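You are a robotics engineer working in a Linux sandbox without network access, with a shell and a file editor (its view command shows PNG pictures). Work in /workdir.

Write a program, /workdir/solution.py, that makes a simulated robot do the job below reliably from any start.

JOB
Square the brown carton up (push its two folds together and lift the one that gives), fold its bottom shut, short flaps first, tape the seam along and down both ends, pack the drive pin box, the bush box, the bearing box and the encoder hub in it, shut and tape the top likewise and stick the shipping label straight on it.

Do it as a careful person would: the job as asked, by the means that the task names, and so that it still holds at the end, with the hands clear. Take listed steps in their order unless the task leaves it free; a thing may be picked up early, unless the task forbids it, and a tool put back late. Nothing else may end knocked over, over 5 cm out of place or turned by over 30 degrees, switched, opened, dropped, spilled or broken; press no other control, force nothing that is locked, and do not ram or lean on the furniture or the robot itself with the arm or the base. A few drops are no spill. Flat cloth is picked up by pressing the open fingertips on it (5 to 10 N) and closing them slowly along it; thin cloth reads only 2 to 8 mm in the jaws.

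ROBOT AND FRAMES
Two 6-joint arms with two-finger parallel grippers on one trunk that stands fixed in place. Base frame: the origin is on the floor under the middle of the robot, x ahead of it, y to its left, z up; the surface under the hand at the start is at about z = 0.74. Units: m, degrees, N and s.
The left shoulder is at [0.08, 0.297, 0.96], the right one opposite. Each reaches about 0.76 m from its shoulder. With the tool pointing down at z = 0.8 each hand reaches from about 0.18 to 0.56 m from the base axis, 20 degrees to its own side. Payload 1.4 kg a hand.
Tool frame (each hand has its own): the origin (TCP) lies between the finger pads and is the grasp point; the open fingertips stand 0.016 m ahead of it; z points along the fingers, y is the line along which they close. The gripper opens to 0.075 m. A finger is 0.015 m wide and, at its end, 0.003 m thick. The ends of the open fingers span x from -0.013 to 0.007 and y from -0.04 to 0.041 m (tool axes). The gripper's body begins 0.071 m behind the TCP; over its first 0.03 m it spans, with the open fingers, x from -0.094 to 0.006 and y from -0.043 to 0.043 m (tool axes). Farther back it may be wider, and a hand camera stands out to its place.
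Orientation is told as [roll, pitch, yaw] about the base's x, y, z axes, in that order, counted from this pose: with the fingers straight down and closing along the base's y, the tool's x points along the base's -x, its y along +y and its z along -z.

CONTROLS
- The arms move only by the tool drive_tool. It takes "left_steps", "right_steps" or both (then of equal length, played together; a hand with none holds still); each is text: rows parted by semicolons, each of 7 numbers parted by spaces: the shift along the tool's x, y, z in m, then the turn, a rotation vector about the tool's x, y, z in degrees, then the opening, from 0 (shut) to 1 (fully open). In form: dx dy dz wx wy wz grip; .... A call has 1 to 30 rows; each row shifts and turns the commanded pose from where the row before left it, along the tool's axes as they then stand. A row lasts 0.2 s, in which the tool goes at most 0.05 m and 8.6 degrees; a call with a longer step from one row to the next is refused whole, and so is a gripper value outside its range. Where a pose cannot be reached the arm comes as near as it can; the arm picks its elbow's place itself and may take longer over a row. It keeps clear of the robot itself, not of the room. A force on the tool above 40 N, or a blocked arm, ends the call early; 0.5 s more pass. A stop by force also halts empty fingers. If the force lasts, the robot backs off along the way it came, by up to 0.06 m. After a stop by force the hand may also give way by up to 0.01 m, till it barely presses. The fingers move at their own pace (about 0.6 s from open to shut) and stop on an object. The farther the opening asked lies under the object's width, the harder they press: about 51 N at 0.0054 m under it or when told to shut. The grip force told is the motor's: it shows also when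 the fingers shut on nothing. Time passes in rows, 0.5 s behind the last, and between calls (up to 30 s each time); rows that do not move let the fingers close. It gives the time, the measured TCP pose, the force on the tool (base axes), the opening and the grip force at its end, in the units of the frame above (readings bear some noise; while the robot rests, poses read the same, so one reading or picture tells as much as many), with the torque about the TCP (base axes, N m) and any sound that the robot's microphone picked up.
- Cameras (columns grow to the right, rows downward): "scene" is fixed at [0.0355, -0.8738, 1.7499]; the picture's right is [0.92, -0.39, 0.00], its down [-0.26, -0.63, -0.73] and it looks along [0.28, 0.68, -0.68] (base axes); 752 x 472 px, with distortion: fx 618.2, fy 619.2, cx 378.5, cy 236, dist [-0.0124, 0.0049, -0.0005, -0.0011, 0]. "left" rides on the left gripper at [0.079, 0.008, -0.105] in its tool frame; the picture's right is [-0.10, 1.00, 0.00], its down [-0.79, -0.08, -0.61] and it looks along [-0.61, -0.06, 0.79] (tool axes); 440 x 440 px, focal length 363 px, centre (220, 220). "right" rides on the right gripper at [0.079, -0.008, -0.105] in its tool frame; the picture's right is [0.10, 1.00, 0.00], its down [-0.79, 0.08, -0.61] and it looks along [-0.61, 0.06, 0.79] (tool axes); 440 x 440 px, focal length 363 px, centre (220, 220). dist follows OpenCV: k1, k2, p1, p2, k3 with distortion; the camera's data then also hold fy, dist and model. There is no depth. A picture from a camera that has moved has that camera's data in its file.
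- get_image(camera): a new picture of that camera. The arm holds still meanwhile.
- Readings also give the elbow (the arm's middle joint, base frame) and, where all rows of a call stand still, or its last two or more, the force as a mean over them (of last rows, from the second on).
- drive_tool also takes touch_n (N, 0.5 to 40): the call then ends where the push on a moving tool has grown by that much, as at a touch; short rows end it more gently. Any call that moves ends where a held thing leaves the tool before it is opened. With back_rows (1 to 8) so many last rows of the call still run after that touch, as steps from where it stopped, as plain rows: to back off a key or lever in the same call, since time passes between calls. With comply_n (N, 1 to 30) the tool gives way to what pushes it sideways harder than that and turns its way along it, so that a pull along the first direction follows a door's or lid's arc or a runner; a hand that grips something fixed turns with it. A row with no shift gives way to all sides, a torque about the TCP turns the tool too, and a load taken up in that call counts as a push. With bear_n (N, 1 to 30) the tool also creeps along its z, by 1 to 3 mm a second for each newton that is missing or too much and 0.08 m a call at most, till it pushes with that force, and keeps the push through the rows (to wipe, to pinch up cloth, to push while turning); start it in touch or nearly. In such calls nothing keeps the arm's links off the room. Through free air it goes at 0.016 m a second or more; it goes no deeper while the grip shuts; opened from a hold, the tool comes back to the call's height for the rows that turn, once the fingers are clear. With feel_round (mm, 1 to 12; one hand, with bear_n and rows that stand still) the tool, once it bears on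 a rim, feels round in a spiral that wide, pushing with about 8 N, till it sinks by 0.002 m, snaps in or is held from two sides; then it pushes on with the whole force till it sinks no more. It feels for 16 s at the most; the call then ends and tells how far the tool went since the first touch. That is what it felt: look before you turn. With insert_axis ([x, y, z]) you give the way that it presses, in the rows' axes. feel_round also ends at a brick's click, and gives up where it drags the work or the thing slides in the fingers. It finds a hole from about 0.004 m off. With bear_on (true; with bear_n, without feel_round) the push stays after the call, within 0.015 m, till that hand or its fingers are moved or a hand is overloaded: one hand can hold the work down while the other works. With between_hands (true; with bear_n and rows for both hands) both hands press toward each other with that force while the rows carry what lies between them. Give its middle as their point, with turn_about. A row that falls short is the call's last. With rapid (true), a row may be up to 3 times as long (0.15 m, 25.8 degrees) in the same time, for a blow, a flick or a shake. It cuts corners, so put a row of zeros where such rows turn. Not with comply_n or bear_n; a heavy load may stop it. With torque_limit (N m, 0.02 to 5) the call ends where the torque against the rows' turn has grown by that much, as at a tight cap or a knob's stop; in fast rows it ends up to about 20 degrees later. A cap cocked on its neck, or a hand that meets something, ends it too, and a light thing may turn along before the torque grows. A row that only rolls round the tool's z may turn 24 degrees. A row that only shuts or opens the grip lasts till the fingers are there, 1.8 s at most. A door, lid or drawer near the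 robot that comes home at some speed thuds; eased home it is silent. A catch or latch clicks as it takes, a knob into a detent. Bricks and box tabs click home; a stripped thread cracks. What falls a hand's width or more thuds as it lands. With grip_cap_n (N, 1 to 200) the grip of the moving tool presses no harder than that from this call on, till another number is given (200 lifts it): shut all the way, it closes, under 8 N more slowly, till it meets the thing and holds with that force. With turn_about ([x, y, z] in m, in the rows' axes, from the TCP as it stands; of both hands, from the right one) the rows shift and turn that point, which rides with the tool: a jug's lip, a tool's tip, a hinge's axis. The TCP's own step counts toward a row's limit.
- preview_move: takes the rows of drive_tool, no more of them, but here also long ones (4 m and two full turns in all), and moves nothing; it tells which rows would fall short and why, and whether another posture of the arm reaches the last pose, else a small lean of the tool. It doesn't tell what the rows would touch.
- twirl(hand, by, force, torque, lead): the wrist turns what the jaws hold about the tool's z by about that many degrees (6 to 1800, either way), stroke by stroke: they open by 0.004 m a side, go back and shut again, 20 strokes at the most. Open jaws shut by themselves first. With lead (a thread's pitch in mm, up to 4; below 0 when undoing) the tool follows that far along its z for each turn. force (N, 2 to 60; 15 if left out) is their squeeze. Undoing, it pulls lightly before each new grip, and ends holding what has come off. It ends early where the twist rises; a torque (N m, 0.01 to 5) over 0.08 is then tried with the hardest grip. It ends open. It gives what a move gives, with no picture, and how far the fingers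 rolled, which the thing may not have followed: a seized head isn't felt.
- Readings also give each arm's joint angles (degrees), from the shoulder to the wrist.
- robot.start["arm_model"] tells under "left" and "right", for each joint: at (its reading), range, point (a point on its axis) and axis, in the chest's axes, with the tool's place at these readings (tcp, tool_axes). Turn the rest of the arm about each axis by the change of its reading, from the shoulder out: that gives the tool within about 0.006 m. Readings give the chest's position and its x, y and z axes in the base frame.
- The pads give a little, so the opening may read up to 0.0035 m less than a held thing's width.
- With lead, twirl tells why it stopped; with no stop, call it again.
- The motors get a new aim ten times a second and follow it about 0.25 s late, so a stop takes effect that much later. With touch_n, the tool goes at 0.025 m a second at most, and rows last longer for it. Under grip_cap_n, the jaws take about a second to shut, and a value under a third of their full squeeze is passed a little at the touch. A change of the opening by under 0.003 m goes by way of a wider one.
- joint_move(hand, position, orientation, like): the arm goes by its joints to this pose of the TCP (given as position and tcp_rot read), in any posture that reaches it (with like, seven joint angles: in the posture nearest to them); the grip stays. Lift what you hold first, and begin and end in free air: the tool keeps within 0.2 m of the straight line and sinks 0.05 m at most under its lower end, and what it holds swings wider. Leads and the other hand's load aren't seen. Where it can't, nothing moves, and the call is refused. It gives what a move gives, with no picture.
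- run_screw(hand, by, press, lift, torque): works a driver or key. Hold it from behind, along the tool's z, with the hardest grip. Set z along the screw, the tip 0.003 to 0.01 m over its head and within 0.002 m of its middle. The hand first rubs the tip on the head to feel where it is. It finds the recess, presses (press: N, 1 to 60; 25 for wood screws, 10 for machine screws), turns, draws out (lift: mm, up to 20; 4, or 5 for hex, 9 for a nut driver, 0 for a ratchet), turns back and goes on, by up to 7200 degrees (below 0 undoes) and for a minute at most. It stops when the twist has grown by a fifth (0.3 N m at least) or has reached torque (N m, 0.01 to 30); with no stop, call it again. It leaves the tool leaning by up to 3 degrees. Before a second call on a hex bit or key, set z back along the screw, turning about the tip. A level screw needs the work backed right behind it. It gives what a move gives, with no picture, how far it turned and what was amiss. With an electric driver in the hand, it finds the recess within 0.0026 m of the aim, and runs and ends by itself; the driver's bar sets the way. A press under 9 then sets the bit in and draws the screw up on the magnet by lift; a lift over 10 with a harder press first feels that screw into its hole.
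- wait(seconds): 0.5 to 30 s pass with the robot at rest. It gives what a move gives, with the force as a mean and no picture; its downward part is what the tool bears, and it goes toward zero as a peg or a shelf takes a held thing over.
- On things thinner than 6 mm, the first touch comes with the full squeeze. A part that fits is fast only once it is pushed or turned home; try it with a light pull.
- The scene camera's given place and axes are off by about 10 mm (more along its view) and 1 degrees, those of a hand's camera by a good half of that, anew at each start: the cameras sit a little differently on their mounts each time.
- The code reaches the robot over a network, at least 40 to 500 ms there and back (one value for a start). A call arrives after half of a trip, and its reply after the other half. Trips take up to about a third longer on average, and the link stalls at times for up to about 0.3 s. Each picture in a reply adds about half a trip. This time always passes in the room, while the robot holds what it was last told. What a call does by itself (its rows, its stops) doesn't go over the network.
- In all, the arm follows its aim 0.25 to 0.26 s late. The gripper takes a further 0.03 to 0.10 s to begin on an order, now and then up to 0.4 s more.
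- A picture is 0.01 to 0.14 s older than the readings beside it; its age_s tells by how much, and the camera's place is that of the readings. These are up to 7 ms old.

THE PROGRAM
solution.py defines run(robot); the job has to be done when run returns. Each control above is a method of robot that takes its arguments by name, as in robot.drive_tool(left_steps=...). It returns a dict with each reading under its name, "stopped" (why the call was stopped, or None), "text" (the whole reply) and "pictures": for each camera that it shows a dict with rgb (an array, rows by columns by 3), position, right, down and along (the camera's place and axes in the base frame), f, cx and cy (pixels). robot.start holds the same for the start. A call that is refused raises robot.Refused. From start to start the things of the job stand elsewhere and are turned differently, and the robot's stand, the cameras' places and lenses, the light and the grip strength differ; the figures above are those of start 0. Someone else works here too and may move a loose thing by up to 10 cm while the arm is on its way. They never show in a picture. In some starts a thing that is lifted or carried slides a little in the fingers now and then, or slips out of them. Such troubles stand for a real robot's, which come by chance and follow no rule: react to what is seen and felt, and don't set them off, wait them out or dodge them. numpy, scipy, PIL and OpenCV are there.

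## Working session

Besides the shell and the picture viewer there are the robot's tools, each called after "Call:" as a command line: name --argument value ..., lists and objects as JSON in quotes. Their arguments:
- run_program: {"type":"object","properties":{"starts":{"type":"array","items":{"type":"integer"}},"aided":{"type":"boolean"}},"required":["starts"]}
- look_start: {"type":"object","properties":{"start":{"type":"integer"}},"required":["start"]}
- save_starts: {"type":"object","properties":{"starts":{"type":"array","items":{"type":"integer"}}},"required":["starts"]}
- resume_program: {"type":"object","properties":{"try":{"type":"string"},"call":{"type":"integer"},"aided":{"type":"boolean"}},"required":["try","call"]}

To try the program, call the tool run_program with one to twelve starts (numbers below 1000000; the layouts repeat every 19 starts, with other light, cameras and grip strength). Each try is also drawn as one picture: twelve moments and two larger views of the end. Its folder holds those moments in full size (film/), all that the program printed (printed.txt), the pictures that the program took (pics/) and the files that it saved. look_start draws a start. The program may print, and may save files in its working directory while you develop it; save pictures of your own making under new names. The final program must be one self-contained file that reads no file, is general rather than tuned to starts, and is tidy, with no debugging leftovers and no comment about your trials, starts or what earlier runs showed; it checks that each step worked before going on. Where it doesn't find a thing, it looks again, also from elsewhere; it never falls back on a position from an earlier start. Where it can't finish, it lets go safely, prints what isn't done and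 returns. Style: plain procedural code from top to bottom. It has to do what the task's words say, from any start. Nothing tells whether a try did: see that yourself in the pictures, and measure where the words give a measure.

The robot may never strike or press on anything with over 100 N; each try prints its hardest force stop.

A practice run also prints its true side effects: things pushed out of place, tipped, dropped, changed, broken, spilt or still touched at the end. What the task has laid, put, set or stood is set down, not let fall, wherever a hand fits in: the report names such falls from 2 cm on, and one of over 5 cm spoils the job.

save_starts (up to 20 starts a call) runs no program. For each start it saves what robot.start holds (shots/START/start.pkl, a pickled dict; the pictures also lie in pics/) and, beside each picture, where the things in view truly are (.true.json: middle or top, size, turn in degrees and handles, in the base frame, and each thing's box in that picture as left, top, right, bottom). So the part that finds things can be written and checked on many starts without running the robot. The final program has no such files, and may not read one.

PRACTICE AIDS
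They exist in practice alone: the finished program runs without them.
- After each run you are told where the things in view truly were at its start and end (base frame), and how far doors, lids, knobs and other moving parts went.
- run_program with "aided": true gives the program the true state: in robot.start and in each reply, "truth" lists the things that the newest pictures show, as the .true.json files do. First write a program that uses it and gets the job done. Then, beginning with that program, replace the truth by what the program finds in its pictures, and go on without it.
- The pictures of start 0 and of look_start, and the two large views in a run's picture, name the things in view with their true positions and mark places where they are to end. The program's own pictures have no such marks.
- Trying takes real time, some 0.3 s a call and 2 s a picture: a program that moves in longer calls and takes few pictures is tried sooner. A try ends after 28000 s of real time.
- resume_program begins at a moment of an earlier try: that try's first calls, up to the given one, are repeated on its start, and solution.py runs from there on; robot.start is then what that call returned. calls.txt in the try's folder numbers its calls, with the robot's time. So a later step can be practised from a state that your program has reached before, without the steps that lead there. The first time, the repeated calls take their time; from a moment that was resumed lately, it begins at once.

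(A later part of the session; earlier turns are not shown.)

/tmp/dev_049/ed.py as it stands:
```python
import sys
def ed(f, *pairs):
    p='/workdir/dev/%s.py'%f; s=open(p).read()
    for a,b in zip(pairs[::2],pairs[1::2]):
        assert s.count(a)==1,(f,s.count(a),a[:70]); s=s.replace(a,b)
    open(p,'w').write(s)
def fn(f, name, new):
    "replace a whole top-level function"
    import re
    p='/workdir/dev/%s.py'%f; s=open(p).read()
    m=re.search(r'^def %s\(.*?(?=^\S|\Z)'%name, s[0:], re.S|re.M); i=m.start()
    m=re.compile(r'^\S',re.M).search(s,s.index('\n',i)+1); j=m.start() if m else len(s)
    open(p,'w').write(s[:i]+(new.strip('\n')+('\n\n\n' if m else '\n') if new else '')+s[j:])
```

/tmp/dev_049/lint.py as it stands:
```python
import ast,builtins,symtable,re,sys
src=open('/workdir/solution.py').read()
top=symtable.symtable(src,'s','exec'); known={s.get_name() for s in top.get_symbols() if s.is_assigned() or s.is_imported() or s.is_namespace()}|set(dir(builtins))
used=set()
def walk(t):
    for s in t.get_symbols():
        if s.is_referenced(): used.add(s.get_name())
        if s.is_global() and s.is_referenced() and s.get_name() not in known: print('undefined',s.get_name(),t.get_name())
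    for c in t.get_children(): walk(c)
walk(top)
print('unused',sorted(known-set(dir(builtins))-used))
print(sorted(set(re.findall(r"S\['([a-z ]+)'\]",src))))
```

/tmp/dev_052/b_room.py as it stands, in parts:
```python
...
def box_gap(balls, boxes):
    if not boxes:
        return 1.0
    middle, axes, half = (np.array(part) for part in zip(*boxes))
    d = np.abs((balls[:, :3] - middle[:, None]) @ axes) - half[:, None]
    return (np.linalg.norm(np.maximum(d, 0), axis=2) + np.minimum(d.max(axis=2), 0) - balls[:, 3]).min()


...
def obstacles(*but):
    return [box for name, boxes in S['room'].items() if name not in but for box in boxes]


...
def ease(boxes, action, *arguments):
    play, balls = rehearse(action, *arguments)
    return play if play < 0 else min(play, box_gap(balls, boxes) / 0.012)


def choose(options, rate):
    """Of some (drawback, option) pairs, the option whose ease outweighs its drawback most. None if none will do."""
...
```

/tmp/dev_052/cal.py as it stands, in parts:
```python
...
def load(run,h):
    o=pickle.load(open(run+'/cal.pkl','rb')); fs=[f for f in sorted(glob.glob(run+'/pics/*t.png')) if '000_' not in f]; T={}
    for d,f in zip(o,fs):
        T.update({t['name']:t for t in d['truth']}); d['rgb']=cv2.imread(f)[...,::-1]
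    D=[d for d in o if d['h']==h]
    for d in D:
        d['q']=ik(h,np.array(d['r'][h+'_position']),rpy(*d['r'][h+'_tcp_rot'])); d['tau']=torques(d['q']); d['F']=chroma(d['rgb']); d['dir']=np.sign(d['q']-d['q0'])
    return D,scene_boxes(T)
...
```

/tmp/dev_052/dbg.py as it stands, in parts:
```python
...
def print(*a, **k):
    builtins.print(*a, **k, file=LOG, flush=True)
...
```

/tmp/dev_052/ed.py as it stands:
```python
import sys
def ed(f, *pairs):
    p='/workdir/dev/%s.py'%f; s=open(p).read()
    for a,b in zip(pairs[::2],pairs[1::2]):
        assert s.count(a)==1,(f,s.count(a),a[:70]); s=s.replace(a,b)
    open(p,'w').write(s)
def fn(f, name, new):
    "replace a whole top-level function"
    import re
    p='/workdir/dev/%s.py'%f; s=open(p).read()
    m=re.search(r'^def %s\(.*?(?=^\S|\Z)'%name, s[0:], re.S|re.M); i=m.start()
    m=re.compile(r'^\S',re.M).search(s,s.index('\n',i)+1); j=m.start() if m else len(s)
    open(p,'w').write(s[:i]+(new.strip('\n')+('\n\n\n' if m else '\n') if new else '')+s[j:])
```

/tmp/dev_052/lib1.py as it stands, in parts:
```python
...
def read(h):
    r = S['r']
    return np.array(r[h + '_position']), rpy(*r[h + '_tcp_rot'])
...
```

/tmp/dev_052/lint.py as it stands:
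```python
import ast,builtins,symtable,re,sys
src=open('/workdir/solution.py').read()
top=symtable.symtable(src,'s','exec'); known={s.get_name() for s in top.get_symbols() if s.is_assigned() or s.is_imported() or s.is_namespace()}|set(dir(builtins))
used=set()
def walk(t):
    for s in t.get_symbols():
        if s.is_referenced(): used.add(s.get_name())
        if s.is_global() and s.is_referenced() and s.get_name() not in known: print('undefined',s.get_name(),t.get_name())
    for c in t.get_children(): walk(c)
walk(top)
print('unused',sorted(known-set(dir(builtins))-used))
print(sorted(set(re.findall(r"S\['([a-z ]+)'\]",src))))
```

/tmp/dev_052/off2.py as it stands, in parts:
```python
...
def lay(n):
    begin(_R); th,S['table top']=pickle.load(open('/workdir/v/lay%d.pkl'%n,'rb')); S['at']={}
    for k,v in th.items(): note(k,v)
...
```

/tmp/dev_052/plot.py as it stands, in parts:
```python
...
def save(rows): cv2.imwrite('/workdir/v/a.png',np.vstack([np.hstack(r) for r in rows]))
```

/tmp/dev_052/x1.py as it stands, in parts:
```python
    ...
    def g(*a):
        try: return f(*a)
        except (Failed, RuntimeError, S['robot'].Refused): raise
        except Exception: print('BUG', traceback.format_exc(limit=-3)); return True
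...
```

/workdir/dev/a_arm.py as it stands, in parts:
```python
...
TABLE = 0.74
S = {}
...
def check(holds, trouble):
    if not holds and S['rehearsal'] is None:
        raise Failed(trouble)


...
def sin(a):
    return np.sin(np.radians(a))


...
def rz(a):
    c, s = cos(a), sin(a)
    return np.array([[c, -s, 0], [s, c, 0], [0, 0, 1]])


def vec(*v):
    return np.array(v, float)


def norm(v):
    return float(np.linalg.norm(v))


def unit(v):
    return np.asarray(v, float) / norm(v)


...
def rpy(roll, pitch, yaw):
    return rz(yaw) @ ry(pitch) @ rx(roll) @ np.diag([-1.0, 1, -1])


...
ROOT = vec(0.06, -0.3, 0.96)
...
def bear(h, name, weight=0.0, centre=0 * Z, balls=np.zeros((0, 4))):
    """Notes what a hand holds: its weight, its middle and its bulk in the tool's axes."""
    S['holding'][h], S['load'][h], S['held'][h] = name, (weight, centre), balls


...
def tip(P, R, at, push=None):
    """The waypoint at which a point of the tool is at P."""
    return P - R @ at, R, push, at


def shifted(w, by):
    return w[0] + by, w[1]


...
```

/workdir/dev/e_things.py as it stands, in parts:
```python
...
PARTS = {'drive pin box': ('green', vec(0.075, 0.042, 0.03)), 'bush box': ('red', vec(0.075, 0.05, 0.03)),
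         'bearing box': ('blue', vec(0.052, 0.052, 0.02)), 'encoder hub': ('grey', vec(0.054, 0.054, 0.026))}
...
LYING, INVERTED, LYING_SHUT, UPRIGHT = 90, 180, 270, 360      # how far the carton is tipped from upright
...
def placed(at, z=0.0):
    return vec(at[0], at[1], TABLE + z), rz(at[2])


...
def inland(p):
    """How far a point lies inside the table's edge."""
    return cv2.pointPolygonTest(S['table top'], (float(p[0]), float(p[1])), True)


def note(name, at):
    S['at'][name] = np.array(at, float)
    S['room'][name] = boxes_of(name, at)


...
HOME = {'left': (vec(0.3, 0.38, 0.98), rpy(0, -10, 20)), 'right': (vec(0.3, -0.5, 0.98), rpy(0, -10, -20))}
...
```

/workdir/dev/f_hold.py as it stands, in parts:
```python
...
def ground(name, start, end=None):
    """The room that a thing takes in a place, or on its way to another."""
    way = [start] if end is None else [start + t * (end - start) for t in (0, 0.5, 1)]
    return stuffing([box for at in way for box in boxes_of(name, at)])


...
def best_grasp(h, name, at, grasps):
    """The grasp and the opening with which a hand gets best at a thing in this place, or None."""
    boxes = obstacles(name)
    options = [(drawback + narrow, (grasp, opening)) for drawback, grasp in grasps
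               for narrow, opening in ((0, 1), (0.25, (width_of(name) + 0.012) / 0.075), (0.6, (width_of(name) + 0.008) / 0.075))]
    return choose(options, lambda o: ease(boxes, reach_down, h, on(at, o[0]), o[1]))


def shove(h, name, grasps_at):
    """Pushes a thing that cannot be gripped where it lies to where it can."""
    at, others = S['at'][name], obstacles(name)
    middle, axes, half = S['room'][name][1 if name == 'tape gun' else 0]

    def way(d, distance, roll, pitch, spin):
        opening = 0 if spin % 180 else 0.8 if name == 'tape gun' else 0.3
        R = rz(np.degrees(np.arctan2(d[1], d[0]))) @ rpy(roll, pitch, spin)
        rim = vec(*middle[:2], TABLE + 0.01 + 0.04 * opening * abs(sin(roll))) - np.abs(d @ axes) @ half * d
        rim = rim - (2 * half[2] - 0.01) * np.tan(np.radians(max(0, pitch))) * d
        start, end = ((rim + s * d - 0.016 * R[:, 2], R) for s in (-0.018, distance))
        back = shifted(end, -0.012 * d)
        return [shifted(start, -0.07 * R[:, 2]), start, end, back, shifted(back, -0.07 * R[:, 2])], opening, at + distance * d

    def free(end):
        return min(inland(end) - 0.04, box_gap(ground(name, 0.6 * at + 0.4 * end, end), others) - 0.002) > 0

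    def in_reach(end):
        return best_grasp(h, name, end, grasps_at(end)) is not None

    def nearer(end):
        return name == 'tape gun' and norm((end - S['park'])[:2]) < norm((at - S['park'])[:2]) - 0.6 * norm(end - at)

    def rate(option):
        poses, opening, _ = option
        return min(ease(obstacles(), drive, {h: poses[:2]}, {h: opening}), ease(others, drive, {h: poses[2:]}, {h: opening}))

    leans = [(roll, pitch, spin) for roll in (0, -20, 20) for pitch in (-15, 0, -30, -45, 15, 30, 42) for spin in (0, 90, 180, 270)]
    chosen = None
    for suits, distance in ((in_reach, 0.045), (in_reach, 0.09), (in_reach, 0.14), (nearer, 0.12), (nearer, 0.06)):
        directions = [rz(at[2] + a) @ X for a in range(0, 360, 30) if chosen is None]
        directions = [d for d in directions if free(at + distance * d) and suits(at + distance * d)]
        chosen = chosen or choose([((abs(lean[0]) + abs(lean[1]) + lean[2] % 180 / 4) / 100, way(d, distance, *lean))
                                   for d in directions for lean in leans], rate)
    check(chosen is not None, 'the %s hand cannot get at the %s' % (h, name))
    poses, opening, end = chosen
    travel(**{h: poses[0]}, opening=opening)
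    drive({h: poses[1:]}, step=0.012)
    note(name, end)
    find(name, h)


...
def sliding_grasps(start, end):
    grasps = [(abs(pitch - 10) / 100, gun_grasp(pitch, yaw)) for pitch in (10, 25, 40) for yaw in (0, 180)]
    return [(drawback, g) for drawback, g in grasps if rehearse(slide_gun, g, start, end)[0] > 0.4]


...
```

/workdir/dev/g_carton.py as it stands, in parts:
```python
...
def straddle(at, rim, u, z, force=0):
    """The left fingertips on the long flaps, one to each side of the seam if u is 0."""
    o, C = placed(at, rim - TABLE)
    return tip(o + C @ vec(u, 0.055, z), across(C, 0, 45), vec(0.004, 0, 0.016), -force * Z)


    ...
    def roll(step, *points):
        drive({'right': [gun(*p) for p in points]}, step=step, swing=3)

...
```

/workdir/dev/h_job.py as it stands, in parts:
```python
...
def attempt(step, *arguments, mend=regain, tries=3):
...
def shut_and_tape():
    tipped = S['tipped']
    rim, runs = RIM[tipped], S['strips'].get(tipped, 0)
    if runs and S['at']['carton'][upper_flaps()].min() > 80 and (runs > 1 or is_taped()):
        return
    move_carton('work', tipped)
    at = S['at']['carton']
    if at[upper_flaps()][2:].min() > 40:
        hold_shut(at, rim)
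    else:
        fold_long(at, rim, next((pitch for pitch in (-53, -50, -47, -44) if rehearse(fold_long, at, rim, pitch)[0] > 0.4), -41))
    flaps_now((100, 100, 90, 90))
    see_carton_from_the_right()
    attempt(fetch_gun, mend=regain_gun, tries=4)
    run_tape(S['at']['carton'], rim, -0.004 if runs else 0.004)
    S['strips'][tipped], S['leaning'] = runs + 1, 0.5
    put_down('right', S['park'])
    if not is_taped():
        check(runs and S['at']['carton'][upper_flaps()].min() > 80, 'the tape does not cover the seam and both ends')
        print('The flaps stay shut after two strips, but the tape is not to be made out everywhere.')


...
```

```bash
cd /workdir; grep -n "tape gun" dev/e_things.py | head; sed -n 1,75p dev/e_things.py; ls runs/052_start21/pics | tail -30 | tr '\n' ' '; grep -n "left the\|slipped" runs/052_start2[12]/log.txt | cut -c1-250 | head
```

```text
12:        'tape gun': [(-0.088, -0.017, 0.064, 0.01, 0.045), (0.037, 0.01, 0.05, 0.05, 0.058), (0.117, -0.035, 0.04, 0.025, 0.055)],
15:YAWS = {'flat carton': range(-50, 51, 10), 'tape gun': range(-180, 180, 12),
83:    if name == 'tape gun':
199:        return good - {'leaflet': 0.3, 'drive pin box': 0.3, 'tape gun': 0.7}.get(name, 2) * bad, at
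350:    missing = [name for name in (*PARTS, 'tape gun', 'label') if not locate(name, views)]


# ---------------------------------------------------------------- the things
# A thing's place is (x, y, yaw); its shape is a set of convex pieces for each of its colours.
# The opened carton's place goes on with the angle between its walls and those of its eight flaps.

PARTS = {'drive pin box': ('green', vec(0.075, 0.042, 0.03)), 'bush box': ('red', vec(0.075, 0.05, 0.03)),
         'bearing box': ('blue', vec(0.052, 0.052, 0.02)), 'encoder hub': ('grey', vec(0.054, 0.054, 0.026))}
BULK = {'flat carton': [(0, -0.085, 0.137, 0.205, 0.014)],                 # middle, half sizes, height
        'lying carton': [(0, 0, 0.14, 0.138, 0.175)], 'standing carton': [(0, 0, 0.092, 0.128, 0.19)],
        'shut carton': [(0, 0, 0.092, 0.128, 0.11)],
        'tape gun': [(-0.088, -0.017, 0.064, 0.01, 0.045), (0.037, 0.01, 0.05, 0.05, 0.058), (0.117, -0.035, 0.04, 0.025, 0.055)],
        'label': [(0.026, 0, 0.058, 0.058, 0.075), (-0.045, 0, 0.012, 0.038, 0.076)],
        'leaflet': [(0.016 * i, 0, 0.097 - 0.016 * i, 0.21, 0.066 * (i + 1)) for i in range(4)]}
YAWS = {'flat carton': range(-50, 51, 10), 'tape gun': range(-180, 180, 12),
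        'label': range(-60, 61, 15), 'leaflet': range(-20, 21, 10), 'drive pin box': range(0, 180, 20),
        'bush box': range(0, 180, 20), 'bearing box': range(0, 90, 15), 'encoder hub': [0]}
LOOSE = vec(0.03, 0.03, 20)
LYING, INVERTED, LYING_SHUT, UPRIGHT = 90, 180, 270, 360      # how far the carton is tipped from upright
BOTTOM, TOP = slice(4, 8), slice(8, 12)                       # its flaps in its place: left, right and the long ones
RIM = {INVERTED: TABLE + 0.188, UPRIGHT: TABLE + 0.105}


def placed(at, z=0.0):
    return vec(at[0], at[1], TABLE + z), rz(at[2])


def on(at, relative, z=0.0):
    """A pose given from a thing's place."""
    o, C = placed(at, z)
    return o + C @ relative[0], C @ relative[1]


def flat_shape(at):
    """The flat carton's place is the middle of the long wall that lies on the table."""
    o, C = placed(at)
    pieces = []
    for y0, z0, y1, z1 in ((0.12, 0, -0.12, 0), (-0.12, 0, -0.29, 0.0065), (0.12, 0.004, -0.05, 0.0105), (-0.05, 0.0105, -0.29, 0.0105)):
        for reach, inset in ((0.0505, 0), (0.1367 if z0 == z1 else 0.133, 0.0035)):
            pieces.append(o + np.array([(x, y, z + t) for x in (-reach, reach) for t in (0, 0.0035)
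                                        for y, z in ((y0 - inset, z0), (y1 + inset, z1))]) @ C.T)
    return {'brown': pieces}


def carton_frame(at, tipped):
    """The middle between the carton's walls, and its axes: y along the seam, z toward its top."""
    o, C = placed(at, RIM[tipped] - TABLE - 0.0505 if tipped in RIM else 0.088)
    return o, C @ ry(tipped)


def carton_shape(at):
    slant = rz(90 - at[3]) @ X
    walls = [(s * 0.12 * Y, slant, 0.085, s * cross(Z, slant), 0.083) for s in (1, -1)]
    walls += [(s * 0.085 * slant, Y, 0.12, s * X, 0.086) for s in (1, -1)]
    pieces = [m + CUBE * (0.0018, half + 0.0025, 0.0505) @ np.array([out, t, Z]) + 0.0019 * out for m, t, half, out, _ in walls]
    for end, angles in ((-Z, at[BOTTOM]), (Z, at[TOP])):
        for (m, t, half, out, length), a in zip(walls, np.radians(angles)):
            root = m + 0.0505 * end + 0.003 * (out * np.cos(a) + end * np.sin(a))
            pieces.append(np.array([root + s * (half - 0.0035) * t + r * (end * np.cos(a) - out * np.sin(a))
                                    for s in (-1, 1) for r in (-0.001, length)]))
    o, C = carton_frame(at, S['tipped'])
    if S['tipped'] not in RIM:
        o = o - 0.085 * (1 - slant[0]) * Z
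    return {'brown': [o + piece @ C.T for piece in pieces]}


def gun_shape(o, G):
    return {'orange': [drum(o + G @ vec(0.037, 0.0098, 0.001), G, 0.0535, 0.0245)],
            'red': [block(o + G @ vec(-0.088, -0.017, 0), G, (0.0635, 0.01, 0.0155))]}


def size_of(name):
    """After a fall a box may lie on its side, and the hub upside down."""
    size = PARTS[name][1]
    return size[[0, 2, 1]] if S['toppled'].get(name) and name != 'encoder hub' else size
238_right.json 238_right.png 242_right.json 242_right.png 262_left.json 262_left.png 265_right.json 265_right.png 268_right.json 268_right.png 273_left.json 273_left.png 275_right.json 275_right.png 287_left.json 287_left.png 290_right.json 290_right.png 294_left.json 294_left.png 296_right.json 296_right.png 308_left.json 308_left.png 312_right.json 312_right.png 316_left.json 316_left.png 318_right.json 318_right.png runs/052_start21/log.txt:41:  >> call 169 pinch:1508 stopped in row 2 (left hand): the held thing left the tool; the commanded pose is now the measured one
runs/052_start21/log.txt:49:  >> call 213 run_tape:1597 stopped in row 21 (right hand): the held thing left the tool; the commanded pose is now the measured one
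runs/052_start21/log.txt:50:shut and tape: stopped in row 21 (right hand): the held thing left the tool; the commanded pose is now the measured one
runs/052_start22/log.txt:41:  >> call 168 pinch:1508 stopped in row 2 (right hand): the held thing left the tool; the commanded pose is now the measured one
runs/052_start22/log.txt:49:  >> call 212 run_tape:1597 stopped in row 25 (right hand): the held thing left the tool; the commanded pose is now the measured one
runs/052_start22/log.txt:50:shut and tape: stopped in row 25 (right hand): the held thing left the tool; the commanded pose is now the measured one
```

```bash
cd /workdir; sed -n 44,56p runs/052_start21/log.txt | cut -c1-220; sed -n 44,56p runs/052_start22/log.txt | cut -c1-220; grep -c "held thing left" runs/05[0-2]*/log.txt runs/049*/log.txt | tr '\n' ' '; grep -h "held thing left" runs/04[5-9]*/log.txt runs/05*/log.txt | grep ">>" | sed 's/.*call [0-9]* //; s/ stopped.*//' | sort | uniq -c; sed -n 208,216p runs/052_start21/calls.txt | cut -c1-200; ls runs/052_start21/pics | grep right.png | tr '\n' ' '
```

```text
== shut_and_tape t341 cpu31 call 180
   still [37, 38] 0.022 err (5,2,0)
   see carton [39, 40] ok [ 0.418 -0.168 31.413] moved (-3,-6,1) err (2,-2,0) 164/8 0.004 [93, 100, 100, 90, 90, -1, 1, 6, 0] wall 89 bot 102,96,91,90 top 0,0,4,1
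== fetch_gun t385 cpu32 call 202
   see tape gun [41] ok [ 0.35  -0.648 34.573] moved (-2,-1,-0) err (8,-0,1) 102/8 
  >> call 213 run_tape:1597 stopped in row 21 (right hand): the held thing left the tool; the commanded pose is now the measured one
shut and tape: stopped in row 21 (right hand): the held thing left the tool; the commanded pose is now the measured one
   see carton [42, 43] ok [ 0.423 -0.167 30.892] moved (5,1,-1) err (2,1,-0) 164/72 0.036 [89, 100, 50, 50, 90, 13, 0, 1, 1] wall 88 bot 99,94,54,54 top 0,0,2,1
   see tape gun [44] ok [ 0.555 -0.557 93.772] moved (113,-55,59) err (5,0,1) 72/4 
   still [45, 46] 0.045 err (2,1,-0)
shut and tape: the far long flap does not go down
   see carton [47, 48] ok [ 0.43  -0.167 32.438] moved (7,1,2) err (0,-0,-2) 176/68 0.047 [89, 100, 52, 56, 90, 13, 2, 2, 0] wall 88 bot 98,94,54,54 top 0,0,1,1
   still [49, 50] 0.044 err (0,-0,-2)
== shut_and_tape t335 cpu26 call 179
   still [37, 38] 0.020 err (-3,2,-0)
   see carton [39, 40] ok [ 0.417 -0.184 32.364] moved (-3,-6,3) err (-6,-2,0) 154/16 0.023 [91, 100, 100, 90, 90, -2, 2, 5, 0] wall 88 bot 102,94,90,90 top 0,0,3,0
== fetch_gun t377 cpu27 call 201
   see tape gun [41] ok [ 0.383 -0.646 34.695] moved (-2,0,-1) err (-3,-0,-0) 73/6 
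  >> call 212 run_tape:1597 stopped in row 25 (right hand): the held thing left the tool; the commanded pose is now the measured one
shut and tape: stopped in row 25 (right hand): the held thing left the tool; the commanded pose is now the measured one
   see carton [42, 43] ok [ 0.421 -0.178 31.947] moved (3,6,-0) err (-3,4,-0) 156/92 0.027 [89, 100, 50, 50, 90, 15, 1, 0, 3] wall 88 bot 99,94,54,53 top 0,0,2,0
   see tape gun [44] ok [  0.585  -0.49  119.964] moved (114,-6,85) err (-1,-2,-0) 82/7 
   still [45, 46] 0.047 err (-3,4,-0)
shut and tape: the far long flap does not go down
   see carton [47, 48] ok [ 0.43  -0.178 33.225] moved (9,0,1) err (-2,1,-1) 169/103 0.033 [87, 100, 50, 49, 90, 13, 2, 0, 2] wall 88 bot 99,94,53,54 top 0,0,1,0
   still [49, 50] 0.049 err (-2,1,-1)
runs/050_start3/log.txt:0 runs/051_start15/log.txt:0 runs/052_start19/log.txt:3 runs/052_start20/log.txt:0 runs/052_start21/log.txt:3 runs/052_start22/log.txt:3 runs/052_start24/log.txt:2 runs/052_start25/log.txt:1 runs/052_start26/log.txt:1 runs/052_start28/log.txt:2 runs/052_start29/log.txt:0 runs/052_start31/log.txt:3 runs/052_start34/log.txt:5 runs/052_start36/log.txt:0 runs/049_start0/log.txt:0 runs/049_start1/log.txt:3 runs/049_start12/log.txt:0 runs/049_start13/log.txt:4 runs/049_start15/log.txt:0 runs/049_start17/log.txt:0 runs/049_start18/log.txt:0 runs/049_start3/log.txt:0 runs/049_start4/log.txt:5 runs/049_start5/log.txt:3 runs/049_start7/log.txt:0 runs/049_start8/log.txt:0       1 fold_long:1570
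      1 fold_short:1503
      1 fold_short:1504
      2 fold_short:1518
      1 lift:1277
      1 lift:1286
      2 pack:1996 heard: thud |
      1 pinch:1399
      6 pinch:1409
      7 pinch:1494
      9 pinch:1508
      1 put_down:1214
      2 put_down:1304
      1 resync:269
      2 run_tape:1597
      1 withdraw:1652
208 399.7 s drive_tool
209 401.2 s drive_tool
210 402.5 s drive_tool
211 403.7 s drive_tool
212 404.5 s drive_tool
213 410.2 s drive_tool
214 411.0 s joint_move
215 412.0 s drive_tool
216 414.1 s drive_tool
000_right.png 005_right.png 009_right.png 013_right.png 017_right.png 021_right.png 024_right.png 028_right.png 032_right.png 035_right.png 104_right.png 118_right.png 127_right.png 133_right.png 160_right.png 168_right.png 183_right.png 191_right.png 213_right.png 220_right.png 235_right.png 238_right.png 242_right.png 265_right.png 268_right.png 275_right.png 290_right.png 296_right.png 312_right.png 318_right.png 
```

```bash
cd /workdir; python3 -c "
from PIL import Image
ims=[Image.open('runs/052_start21/pics/%s.png'%n).convert('RGB') for n in ('191_right','213_right','238_right','242_right')]
W=Image.new('RGB',(1760,440))
for i,m in enumerate(ims): W.paste(m,(440*i,0))
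W.save('/tmp/g.png')"
```

```text
(no output)
```

View /tmp/g.png

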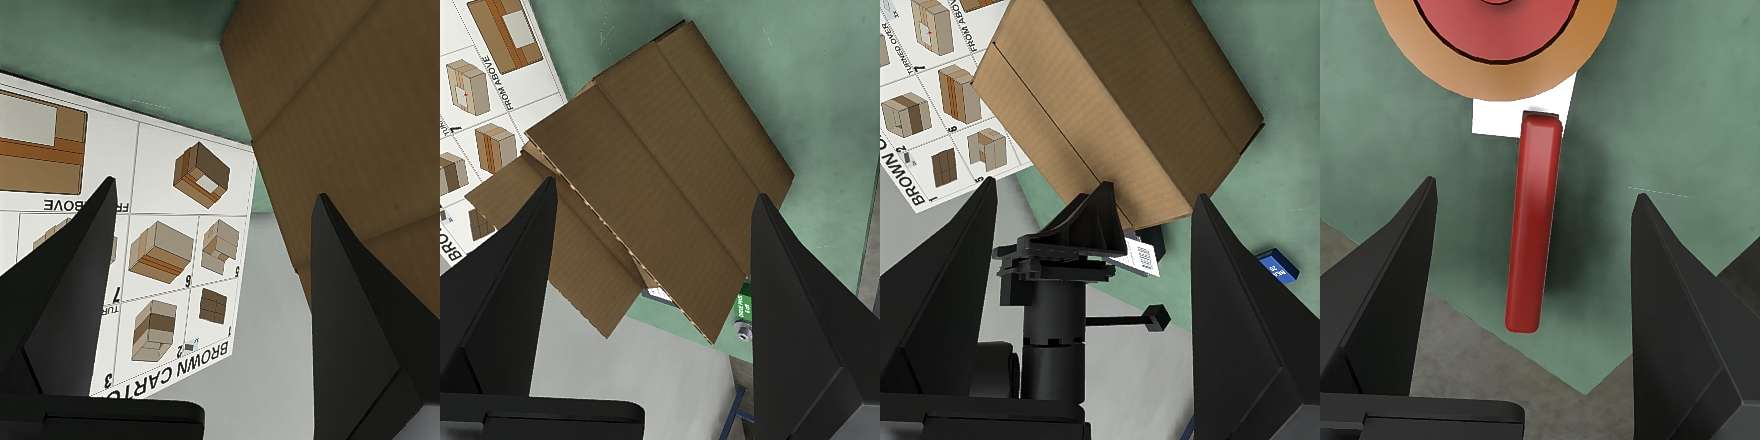

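```bash
cd /workdir; cat dev/x1.py dev/x2.py; cat dev/dbg2.py | cut -c1-220; cat runs/052_start21/log.txt | grep -n "ck\|==" | head -20
```

```text
_span = span
def span():
    s = _span()
    if S['rehearsal'] is None and not DRY: print('   span %.3f' % s)
    return s
_is_taped = is_taped
def is_taped():
    r = _is_taped(); DRY or print('   taped', r, 'view', len(VIEWS) - 1); return r
_inside = lies_inside
def lies_inside(name):
    r = _inside(name); DRY or print('   inside', name, r, 'view', len(VIEWS) - 1); return r
_shove = shove
def shove(h, name, g):
    print('SHOVE', h, name, S['at'][name]); _shove(h, name, g); print('   to', S['at'][name])
TRACE = ('run_tape', 'square')

def _guard(name):
    f = globals()[name]
    def g(*a):
        try: return f(*a)
        except (Failed, RuntimeError, S['robot'].Refused): raise
        except Exception: print('BUG', traceback.format_exc(limit=-3)); return True
    g.__name__ = name; globals()[name] = g
for _n in ('is_taped', 'lies_inside', 'label_lies_straight'): _guard(_n)

STOP = 4
_drive2 = drive
def drive(paths, *a, **k):
    if S['rehearsal'] is None and 'carry_carton' in where() and len(paths) == 2 and len(paths['left']) > 5:
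        for i in range(0, len(paths['left']), 2):
            _drive2({h: paths[h][i:i + 2] for h in paths}, *a, **k); scene(str(i)); print('     ', true_place('carton'), TR['left wall']['centre'], TR['right wall']['centre'], point('left', vec(-0.01, 0, 0.016)), point('right', EDGE['right']))
    else:
        _drive2(paths, *a, **k)
TRACE = ('carry_carton',)
import builtins, pickle, threading, os, time, glob, traceback
np.set_printoptions(precision=3, suppress=True, linewidth=200)
LOG = open('log.txt', 'w'); DRY = 'runs_dry' in os.getcwd(); TR = {}; NEW = {}; VIEWS = []
def print(*a, **k):
    if DRY and 'not to be made out there' in str(a[0]): return
    builtins.print(*a, **k, file=LOG, flush=True)
WATCH = 3600
def _dog():
    t0 = time.time()
    while time.time() - t0 < WATCH: threading.Event().wait(2)
    print('WATCHDOG'); os._exit(3)
threading.Thread(target=_dog, daemon=True).start()
class Tap:
    def __init__(s, robot): s.r = robot; s.n = 0; s.start = robot.start; s.Refused = robot.Refused
    def __getattr__(s, k):
        f = getattr(s.r, k)
        def g(*a, **kw):
            s.n += 1; r = f(*a, **kw)
            if not DRY and (r.get('time_s', 0) > 1900 or r.get('time_s', 0) > S.get('since', 0) + 520): raise RuntimeError('too long')
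            if k == 'get_image':
                NEW.clear(); NEW.update({t['name'].replace('brown carton ', ''): t for t in r.get('truth') or []}); TR.update(NEW)
            ex = [l for l in r['text'].split('\n') if l and not l.startswith(('stops so far', 'left_', 'right_', 'chest', 'time_s', 'left joints', 'right joints'))]
            if ex and k != 'get_image': print('  >> call', s.n, where(), ' | '.join(ex)[:160])
            return r
        return g
def where():
    return [f.name + ':%d' % f.lineno for f in traceback.extract_stack() if f.name not in ('drive', 'go', 'both', 'check_clear', 'g', 'where', 'travel', 'roll', 'look', 'grip', 'pause', '<lambda>') and 'solution' in f.fi
def angles():
    f = lambda n: '%.0f' % (TR[n]['now'] + 0.0) if n in TR else '?'
    return 'wall %s bot %s top %s' % (f('left wall'), *(','.join(f(w + ' %s flap' % e) for w in ('left', 'right', 'front', 'back')) for e in ('bottom', 'top')))
def scene(tag=''):
    if not DRY and S['rehearsal'] is None: S['robot'].get_image(camera='scene'); print('   scene', tag, angles())
def check_clear(paths, grips):
    worst = {}
    for k in range(len(list(paths.values())[0])):
        Q = {h: ik(h, *(paths[h][k] if h in paths else S['goal'][h])[:2]) for h in HANDS}
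        if any(q is None for q in Q.values()): continue
        B = {h: body(h, Q[h], (grips or {}).get(h, S['grip'][h])) for h in HANDS}; A = {h: np.vstack(B[h]) for h in HANDS}
        g = {'arms': ball_gap(A['left'], A['right']) - 0.012}
        for h in paths:
            g[h + ' self'] = own_gap(*B[h]) - 0.003
            g[h + ' table'] = (A[h][:, 2] - A[h][:, 3]).min() - TABLE + 0.005
            for n, boxes in S['room'].items():
                if 'carton' not in n and not (n == 'label' and 'peel' in where()): g[h + ' ' + n] = box_gap(A[h], boxes)
        for n, v in g.items():
            if v < worst.get(n, 0): worst[n] = v
    if worst: print('HIT', where(), {n: int(v * 1000) for n, v in worst.items()})
_drive = drive
def drive(paths, *a, **k):
    if S['rehearsal'] is None:
        for h, ps in paths.items():
            m = [margin(h, *p[:2]) for p in ps]
            if min(m) < 3: print('MARGIN', where(), h, ik(h, *ps[int(np.argmin(m))][:2]))
        if DRY: check_clear(paths, a[0] if a else k.get('grips'))
    _drive(paths, *a, **k)
    if S['rehearsal'] is None and not DRY and any(f.name in TRACE for f in traceback.extract_stack()) and not any(f.name in ('travel', 'meet_creases') for f in traceback.extract_stack()):
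        now = ()
        print('     ', where(), 'c%d' % S['robot'].n, *now, 'F', *(np.round(S['reply'][h + '_ft_force']).astype(int).tolist() for h in HANDS))
TRACE = ()
_look = look
def look(h):
    if DRY: return dict(hand=h, rgb=np.zeros((440, 440, 3), np.uint8), colour=np.zeros((440, 440), np.uint8), light=np.ones((440, 440)), f=363, centre=vec(220, 220), joints=joints(h))
    v = _look(h); v['n'] = len(VIEWS); VIEWS.append(1); os.makedirs('views', exist_ok=True)
    pickle.dump((dict({k: v[k] for k in ('hand', 'rgb', 'f', 'centre', 'gap', 'joints', 'n', 'held')}, truth=dict(NEW), t=S['reply']['time_s'], at=where()), state()), open('views/%03d.pkl' % v['n'], 'wb'))
    return v
def state():
    return dict(S={k: v for k, v in S.items() if k not in ('robot', 'zone', 'reply')}, ZERO=ZERO, FOOT=FOOT, MOUNT=MOUNT)
def true_place(name):
    k, a = {'flat carton': ('brown carton', 90), 'carton': ('brown carton', 90), 'tape gun': ('red tape gun', 0), 'label': ('shipping label', 90)}.get(name, (name, 0))
    if k not in TR: return None
    c = TR[k]['centre']
    if name == 'carton' and 'left wall' in TR and 'right wall' in TR: c = (np.array(TR['left wall']['centre']) + TR['right wall']['centre']) / 2
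    return vec(c[0], c[1], TR[k]['yaw'] + a)
_locate = locate
def locate(name, views):
    if DRY: return True
    before = S['at'].get(name); ok = _locate(name, views); at = S['at'].get(name); t = true_place(name)
    if before is not None:
        print('   see', name, [v['n'] for v in views][:6], 'ok' if ok else 'NO', at[:3], 'moved (%.0f,%.0f,%.0f)' % tuple((at - before)[:3] * (1000, 1000, 1)), '' if t is None else 'err (%.0f,%.0f,%.0f)' % (*(at[:2] - t[
              '%d/%d' % agreement(views, shape_of(name, at)), '%.3f' % misfit(views, shape_of(name, at)) if 'carton' in name else '', *((at[3:].round().astype(int).tolist(), angles()) if name == 'carton' else ()))
    return ok
def still_there(name='carton', hands=HANDS):
    if S['rehearsal'] is None and not DRY:
        views = [look(h) for h in hands]; t = true_place(name); at = S['at'][name]
        print('   still', [v['n'] for v in views], '%.3f' % misfit(views, shape_of(name, at)), 'err (%.0f,%.0f,%.0f)' % (*(at[:2] - t[:2]) * 1000, wrap(at[2] - t[2], 90)))
        check(misfit(views, shape_of(name, at)) < 0.2, 'the carton is not where it was')
_check = check
def check(holds, trouble):
    if DRY and not trouble.startswith('no ') and 'cannot' not in trouble: return
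    _check(holds, trouble)
_plan = plan
def plan():
    t = time.process_time(); _plan(); print('PLAN %.0fs' % (time.process_time() - t), *('%s %s' % (k, S[k]) for k in ('work', 'aside', 'labelling', 'spot', 'park')), 'flat', S['at']['flat carton'], 'clear', [n for n in P
if DRY:
    def survey():
        th, S['table top'] = pickle.load(open('/workdir/v/lay%s.pkl' % os.environ['LAY'], 'rb')); S['at'] = {}; S['tippings'] = [LYING]
        for k, v in th.items(): note(k, v)
    JOB[0] = ('find', survey)
_attempt = attempt
def attempt(step, *a, **k):
    top = any(step is j[1] and tuple(a) == tuple(j[2:]) for j in JOB) and 'mend' not in k
    if top and S.get('skip', 0) > 0: S['skip'] -= 1; return
    print('==', step.__name__, *a, 't%.0f cpu%.0f call %d' % (S['reply']['time_s'], time.process_time(), S['robot'].n))
    if DRY: k['tries'] = 1
    if top: S['since'] = S['reply']['time_s']
    r = _attempt(step, *a, **k)
    if top and not DRY:
        S['done'] = S.get('done', 0) + 1; pause()
        pickle.dump(dict(state(), zone=S.get('zone'), TR=TR, n=S['robot'].n, t=S['reply']['time_s'], p=S['reply']['right_position']), open('ck_%02d.pkl' % S['done'], 'wb')); print('   ck', S['done'], 'call', S['robot'].n
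    if top and S.get('done', 0) >= STOP: raise Failed('stop')
    return r
STOP = 99
_begin = begin
def begin(robot):
    _begin(Tap(robot))
    if robot.start['time_s'] > 0.01:
        ds = [(pickle.load(open(f, 'rb')), f) for f in sorted(glob.glob('../*/ck_[0-9]*.pkl'), key=os.path.getmtime, reverse=True)]
        d, f = min(ds, key=lambda d: round(abs(d[0]['t'] - robot.start['time_s']) + 100 * norm(np.subtract(d[0]['p'], robot.start['right_position'])), 2))
        S.update(d['S'], zone=d['zone'], skip=d['S']['done']); TR.update(d['TR']); ZERO.update(d['ZERO']); FOOT.update(d['FOOT']); MOUNT.update(d['MOUNT']); S['robot'].n = d['n']; print('RESUME', f, d['t'], robot.start['
_run = run
def run(robot):
    try: _run(robot)
    except Exception: print(traceback.format_exc(limit=-5))
    print('END t%.0f cpu%.0f' % (S['reply']['time_s'], time.process_time()))
1:== survey t0 cpu1 call 0
2:   ck 1 call 61
3:== make_room t119 cpu16 call 61
5:== clear_away bush box t119 cpu22 call 61
6:== clear_away drive pin box t119 cpu22 call 61
7:== clear_away bearing box t119 cpu22 call 61
8:== clear_away encoder hub t119 cpu22 call 61
11:== shift_gun [ 0.35 -0.65 35.  ] t153 cpu23 call 80
14:   ck 2 call 97
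15:== square_up t174 cpu23 call 97
34:   ck 3 call 133
35:== move_carton work 180 t240 cpu25 call 133
38:   ck 4 call 153
39:== fold_short_flaps t286 cpu28 call 153
43:   ck 5 call 180
44:== shut_and_tape t341 cpu31 call 180
47:== fetch_gun t385 cpu32 call 202
61:Not done: shut and tape the bottom; lay the carton on its side; stand it upright; pack the drive pin box; pack the bush box; pack the bearing box; pack the encoder hub; bring the carton back; fold the short top flaps; shut and tape the top; stick the label on; put the tape gun back
```

```bash
cd /workdir; sed -n 205,365p dev/e_things.py
```

```text
        places = likely_cartons(views) if name == 'carton' else likely_places(views, shape_at, YAWS[name])
        return max([(mark, at)] + [tried(at, (25, 15, 8, 4, 3)) for at in places], key=lambda t: t[0])

    mark, at = searched()
    if name in S['fallen'] and name in PARTS:
        S['toppled'][name] = not S['toppled'].get(name)
        other = searched()
        if other[0] > max(25, 1.2 * mark):
            mark, at = other
        else:
            S['toppled'][name] = not S['toppled'][name]
    if mark >= 25:
        note(name, at)
    return mark >= 25


def upper_flaps():
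    return BOTTOM if S['tipped'] == INVERTED else TOP


def with_flaps_as_seen(views, at):
    """A flap is taken to be as it was left, unless the views tell otherwise. The long ones may have sprung up together."""
    numbers = np.arange(len(at))
    flaps = numbers[upper_flaps()]
    for group in (flaps[2:], *flaps[::-1, None]):
        options = [at] + [np.where(np.isin(numbers, group), angle, at) for angle in (0, 25, 52, 100 if group[0] % 4 < 2 else 90)]
        at = options[np.argmin([misfit(views, carton_shape(o)) + 0.005 * (k > 0) for k, o in enumerate(options)])]
    return at


def likely_cartons(views):
    """The places round its last one where the opened carton fits these views best."""
    last = S['at']['carton'][:3]
    corners = np.vstack(shape_of('carton', vec(0, 0, 0))['brown'])
    small = [dict(view, colour=view['colour'][1::4, 1::4], f=view['f'] / 4, centre=(view['centre'] - 1) / 4) for view in views]
    steps = 0.03 * np.arange(-5, 6)
    places = [last + (x, y, yaw) for x in steps for y in steps for yaw in range(-45, 46, 15)]
    return sorted(places, key=lambda at: misfit(small, {'brown': [corners @ rz(at[2]).T + (*at[:2], 0)]}))[:4]


def find(name, h=None):
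    """Looks for a thing where it was last, from several sides, and then all over the table."""
    views, middle = [], placed(S['at'][name], 0.02)[0]
    h = h or ('left' if middle[1] > -0.05 else 'right')
    if norm(S['goal'][OTHER[h]][0] - middle) < 0.3:
        rest(OTHER[h])
    for side, distance in ((Z, 0.3), (vec(-0.5, 0.4, 1), 0.36), (vec(-0.5, -0.4, 1), 0.36)):
        try:
            views.append(look_at(h, middle, distance, side))
        except Failed as trouble:
            print(trouble)
        if views and locate(name, views):
            return
        S['fallen'].add(name)
    found = locate(name, sweep(vec(-0.2, 0, 1)))
    rest(OTHER[h])
    check(found, 'the %s is not to be seen' % name)


def carton_view(name, h, azimuth):
    middle, C, half = S['room'][name][0]
    side = rz(azimuth) @ X
    if name == 'carton':
        return look_at(h, vec(*middle[:2], TABLE + min(0.12, half[2])), 0.5, side + 0.9 * Z)
    return look_at(h, middle + 0.11 * np.sign(side[1]) * C[:, 1], 0.38, side + 3 * Z)


def locate_carton(name, views):
    """While the carton is being tipped, it may stand either way."""
    for S['tipped'] in S['tippings']:
        if locate(name, views):
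            S['tippings'] = [S['tipped']]
            return True
    return False


def find_carton(name='carton'):
    """Looks at the carton with each hand from its own side, and from more sides if need be."""
    views = []
    for h, azimuth in (('left', 115), ('right', -135), ('left', 150), ('right', -170), ('left', 90)):
        try:
            views.append(carton_view(name, h, azimuth))
        except Failed as trouble:
            print(trouble)
        if len(views) > 1 and locate_carton(name, views):
            return views
    views += sweep(vec(-0.2, 0, 1))
    check(locate_carton(name, views), 'the carton is not to be seen')
    return views


def still_there(name='carton', hands=HANDS):
    """A last look before the hands touch the carton."""
    if S['rehearsal'] is None:
        views = [look(h) for h in hands]
        check(misfit(views, shape_of(name, S['at'][name])) < 0.2, 'the carton is not where it was')


def calibrate(views, places, errors, reaches):
    """Adjusts the errors of both arms and the things' places till all views agree. Gives them and the misfit in pixels."""
    tips = {h: find_tips(h, [v for v in views if v['hand'] == h]) for h in HANDS}
    usual = [solve(vec(x, y, 0.85), rpy(0, 0, 0)) for x, y in ((0.25, -0.15), (0.45, -0.3), (0.25, -0.45))]

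    def shapes(x):
        for h, e in zip(HANDS, x[:34].reshape(2, 17)):
            set_errors(h, e)
        return [shape_of(name, at) for name, at in zip(places, x[34:].reshape(-1, 3))]

    def residuals(x):
        all_shapes = shapes(x)
        r = [misses(v, *c, all_shapes[i], p) for v, found in zip(views, pairs) for c in [camera(v)] for i, p in found]
        for h in HANDS:
            r += [(to_pixels(views[0], TIPS, *MOUNT[h]) - tips[h]).ravel()] * 8
            r += [200 * (SIDE[h] @ fk(h, q + ZERO[h])[0] - chain(q)[0]) for q in usual]
        return np.concatenate(r)

    x = np.concatenate([errors, *places.values()])
    guess = np.concatenate([0 * errors, *places.values()])
    spread = np.concatenate([ERROR_SPREAD] * 2 + [LOOSE] * len(places))
    for reach in reaches:
        all_shapes = shapes(x)
        pairs = [[(i, p) for i, s in enumerate(all_shapes) for p in [pair_up(v, s, reach)] if len(p) > 4] for v in views]
        x = improve(residuals, x, guess, spread, reach / 4)
    shapes(x)
    return x[:34], dict(zip(places, x[34:].reshape(-1, 3)))


def survey():
    """Looks at the table in many postures, calibrates arms and cameras by it, and finds all things."""
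    S.update(at={}, table={}, tippings=[LYING], room={'unknown': [(vec(0.45, 0, TABLE), np.eye(3), vec(0.3, 1, 0.085)),
                                                (vec(0.75, -0.28, 0.87), np.eye(3), vec(0.17, 0.38, 0.15))]})
    views = []
    for h, postures in SURVEY.items():
        rest(OTHER[h])
        for q in postures:
            travel(**{h: fk(h, vec(*q))}, opening=1)
            views.append(look(h))
        S['table'][h] = table_colour(views[-len(postures):])
    for view in views:
        sort_colours(view)
    S['table top'] = table_top(views)
    place = likely_places(views, flat_shape, YAWS['flat carton'])[0]
    errors, places = calibrate(views, {'flat carton': place}, np.zeros(34), (60, 40, 25, 15, 8, 5))
    S['table top'] = table_top(views)
    note('flat carton', places['flat carton'])
    missing = [name for name in (*PARTS, 'tape gun', 'label') if not locate(name, views)]
    errors, places = calibrate(views, S['at'], errors, (8, 5, 3, 3))
    for name, at in places.items():
        note(name, at)
    for h in HANDS:
        S['goal'][h] = pose(h)
        good, bad = agreement([v for v in views if v['hand'] == h], flat_shape(S['at']['flat carton']))
        if good < 150 or bad > 0.12 * good:
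            raise Failed('the views of the %s hand do not agree' % h)
    missing += [] if locate('leaflet', views) else ['leaflet']
    for side in (vec(-0.5, 0.3, 1), vec(-0.1, -0.4, 1)):
        views = sweep(side) if missing else views
        missing = [name for name in missing if not locate(name, views)]
    if missing:
        raise Failed('not to be seen: ' + ', '.join(missing))
    forget('unknown')
```

```bash
cd /workdir; cat > /tmp/p9.py <<'E'
exec(open('/workdir/dev/ed.py').read())
fn('f_hold','shove','''
def shove(h, name, grasps_at):
    """Pushes a part that cannot be gripped where it lies to where it can."""
    at, others = S['at'][name], obstacles(name)
    middle, axes, half = S['room'][name][0]

    def way(d, distance, roll, pitch, spin):
        opening = 0 if spin % 180 else 0.3
        R = rz(np.degrees(np.arctan2(d[1], d[0]))) @ rpy(roll, pitch, spin)
        rim = vec(*middle[:2], TABLE + 0.01 + 0.04 * opening * abs(sin(roll))) - np.abs(d @ axes) @ half * d
        rim = rim - (2 * half[2] - 0.01) * np.tan(np.radians(max(0, pitch))) * d
        start, end = ((rim + s * d - 0.016 * R[:, 2], R) for s in (-0.018, distance))
        back = shifted(end, -0.012 * d)
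        return [shifted(start, -0.07 * R[:, 2]), start, end, back, shifted(back, -0.07 * R[:, 2])], opening, at + distance * d

    def rate(option):
        poses, opening, _ = option
        return min(ease(obstacles(), drive, {h: poses[:2]}, {h: opening}), ease(others, drive, {h: poses[2:]}, {h: opening}))

    leans = [(roll, pitch, spin) for roll in (0, -20, 20) for pitch in (-15, 0, -30, -45, 15, 30, 42) for spin in (0, 90, 180, 270)]
    chosen = None
    for distance in (0.045, 0.09, 0.14):
        directions = [rz(at[2] + a) @ X for a in range(0, 360, 30) if chosen is None]
        directions = [d for d in directions if better_place(h, name, at + distance * d, grasps_at)]
        chosen = chosen or choose([((abs(lean[0]) + abs(lean[1]) + lean[2] % 180 / 4) / 100, way(d, distance, *lean))
                                   for d in directions for lean in leans], rate)
    check(chosen is not None, 'the %s hand cannot get at the %s' % (h, name))
    poses, opening, end = chosen
    travel(**{h: poses[0]}, opening=opening)
    drive({h: poses[1:]}, step=0.012)
    note(name, end)
    find(name, h)


def drag(h, name, grasps_at):
    """Draws the tape gun to where it can be gripped, with the fingertips pressed on its roll."""
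    at = S['at'][name]
    ends = (at + distance * rz(a) @ X for distance in (0.06, 0.1, 0.14, 0.18, 0.23) for a in range(0, 360, 20))
    end = next((end for end in ends if all(better_place(h, name, at + t * (end - at), grasps_at) for t in (0.85, 1))), None)
    check(end is not None, 'no free place to draw the %s to' % name)
    hub, shift = placed(at)[0] + rz(at[2]) @ vec(0.037, 0.01, 0.056), end - at
    outward = np.degrees(np.arctan2(*(hub - ROOT)[1::-1]))

    def way(pitch, spin):
        R, push = rz(outward) @ rpy(0, -pitch, spin), 7 * unit(shift) - 16 * Z
        stations = [(0.07 * Z, None), (0.012 * Z, None), (0 * Z, -16 * Z), *((t * shift, push) for t in (0.1, 0.4, 0.7, 1)),
                    (shift, -8 * Z), (shift + 0.07 * Z, None)]
        return [tip(hub + offset, R, 0.016 * Z, force) for offset, force in stations]

    poses = choose([(abs(pitch - 10) / 100 + spin / 900, way(pitch, spin)) for pitch in range(-10, 61, 10) for spin in (0, 180)],
                   lambda poses: ease(obstacles(name), drive, {h: poses}, {h: 0.3}))
    check(poses is not None, 'the %s hand cannot get at the %s' % (h, name))
    travel(**{h: poses[0][:2]}, opening=0.3)
    drive({h: poses[1:]}, step=0.008)
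    note(name, end)
    find(name, h)
''')
ed('f_hold', 'def shove(h, name, grasps_at):', '''def better_place(h, name, end, grasps_at):
    """Whether a thing can be slid to this place, and be gripped there."""
    way = ground(name, 0.6 * S['at'][name] + 0.4 * end, end)
    return inland(end) > 0.04 and box_gap(way, obstacles(name)) > 0.002 and best_grasp(h, name, end, grasps_at(end)) is not None


def shove(h, name, grasps_at):''', "            shove(h, name, grasps_at)\n", "            (shove if name in PARTS else drag)(h, name, grasps_at)\n")
ed('h_job', """    attempt(fetch_gun, mend=regain_gun, tries=4)
""", """    attempt(fetch_gun, mend=regain_gun, tries=4)
    check(norm(S['goal']['left'][0] - straddle(at, rim, 0, 0)[0]) < 0.02, 'the left hand has had to let the flaps go')
""")
E
python3 /tmp/p9.py; cat > /tmp/q8.py <<'E'
exec(open('/workdir/dev/off2.py').read())
lay(1); d=pickle.load(open('/workdir/runs/052_start20/ck_05.pkl','rb')); S.update(d['S']); S['zone']=d['zone']
at=vec(0.418,-0.18,31.5)
S['tipped']=INVERTED; note('carton',[*at,88,100,100,90,90,0,0,0,0]); bear('right',None); S['goal']['right']=HOME['right']
def find(n,h): pass
def travel(**k): pass
_d=drive
def drive(p,*a,**k):
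    if S['rehearsal'] is not None: return _d(p,*a,**k)
    print('    tool',p['right'][0][1][:,2],p['right'][0][1][:,0])
for g in ((0.586,-0.488,120),(0.55,-0.557,93),(0.6,-0.62,103),(0.5,-0.5,160),(0.45,-0.6,-90),(0.3,-0.55,170),(0.42,-0.72,35)):
    note('tape gun',g); G=lambda a: sliding_grasps(a,S['park'])
    for i in range(3):
      t=time.time(); a=S['at']['tape gun']
      if best_grasp('right','tape gun',a,G(a)): print('  grasp ok',a); break
      try: drag('right','tape gun',G); print(a,'->',S['at']['tape gun'],'%.0fs'%(time.time()-t),flush=True)
      except Failed as e: print(a,e,'%.0fs'%(time.time()-t),flush=True); break
E
OMP_NUM_THREADS=1 timeout 100 python3 /tmp/q8.py; python3 dev/lint.py | head -1
```

```text
[  0.586  -0.488 120.   ] no free place to draw the tape gun to 0s
    tool [ 0.311 -0.143 -0.94 ] [-0.853  0.394 -0.342]
[ 0.55  -0.557 93.   ] -> [ 0.381 -0.495 93.   ] 0s
  grasp ok [ 0.381 -0.495 93.   ]
[  0.6   -0.62 103.  ] no free place to draw the tape gun to 0s
    tool [ 0.156 -0.076 -0.985] [-0.884  0.433 -0.174]
[  0.5  -0.5 160. ] -> [  0.368  -0.452 160.   ] 0s
  grasp ok [  0.368  -0.452 160.   ]
  grasp ok [  0.45  -0.6  -90.  ]
    tool [ 0.108 -0.136 -0.985] [-0.614  0.77  -0.174]
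[  0.3   -0.55 170.  ] -> [  0.346  -0.511 170.   ] 0s
  grasp ok [  0.346  -0.511 170.   ]
    tool [ 0.351 -0.356 -0.866] [-0.608  0.617 -0.5  ]
[ 0.42 -0.72 35.  ] -> [ 0.437 -0.622 35.   ] 0s
  grasp ok [ 0.437 -0.622 35.   ]
unused ['scene']
```

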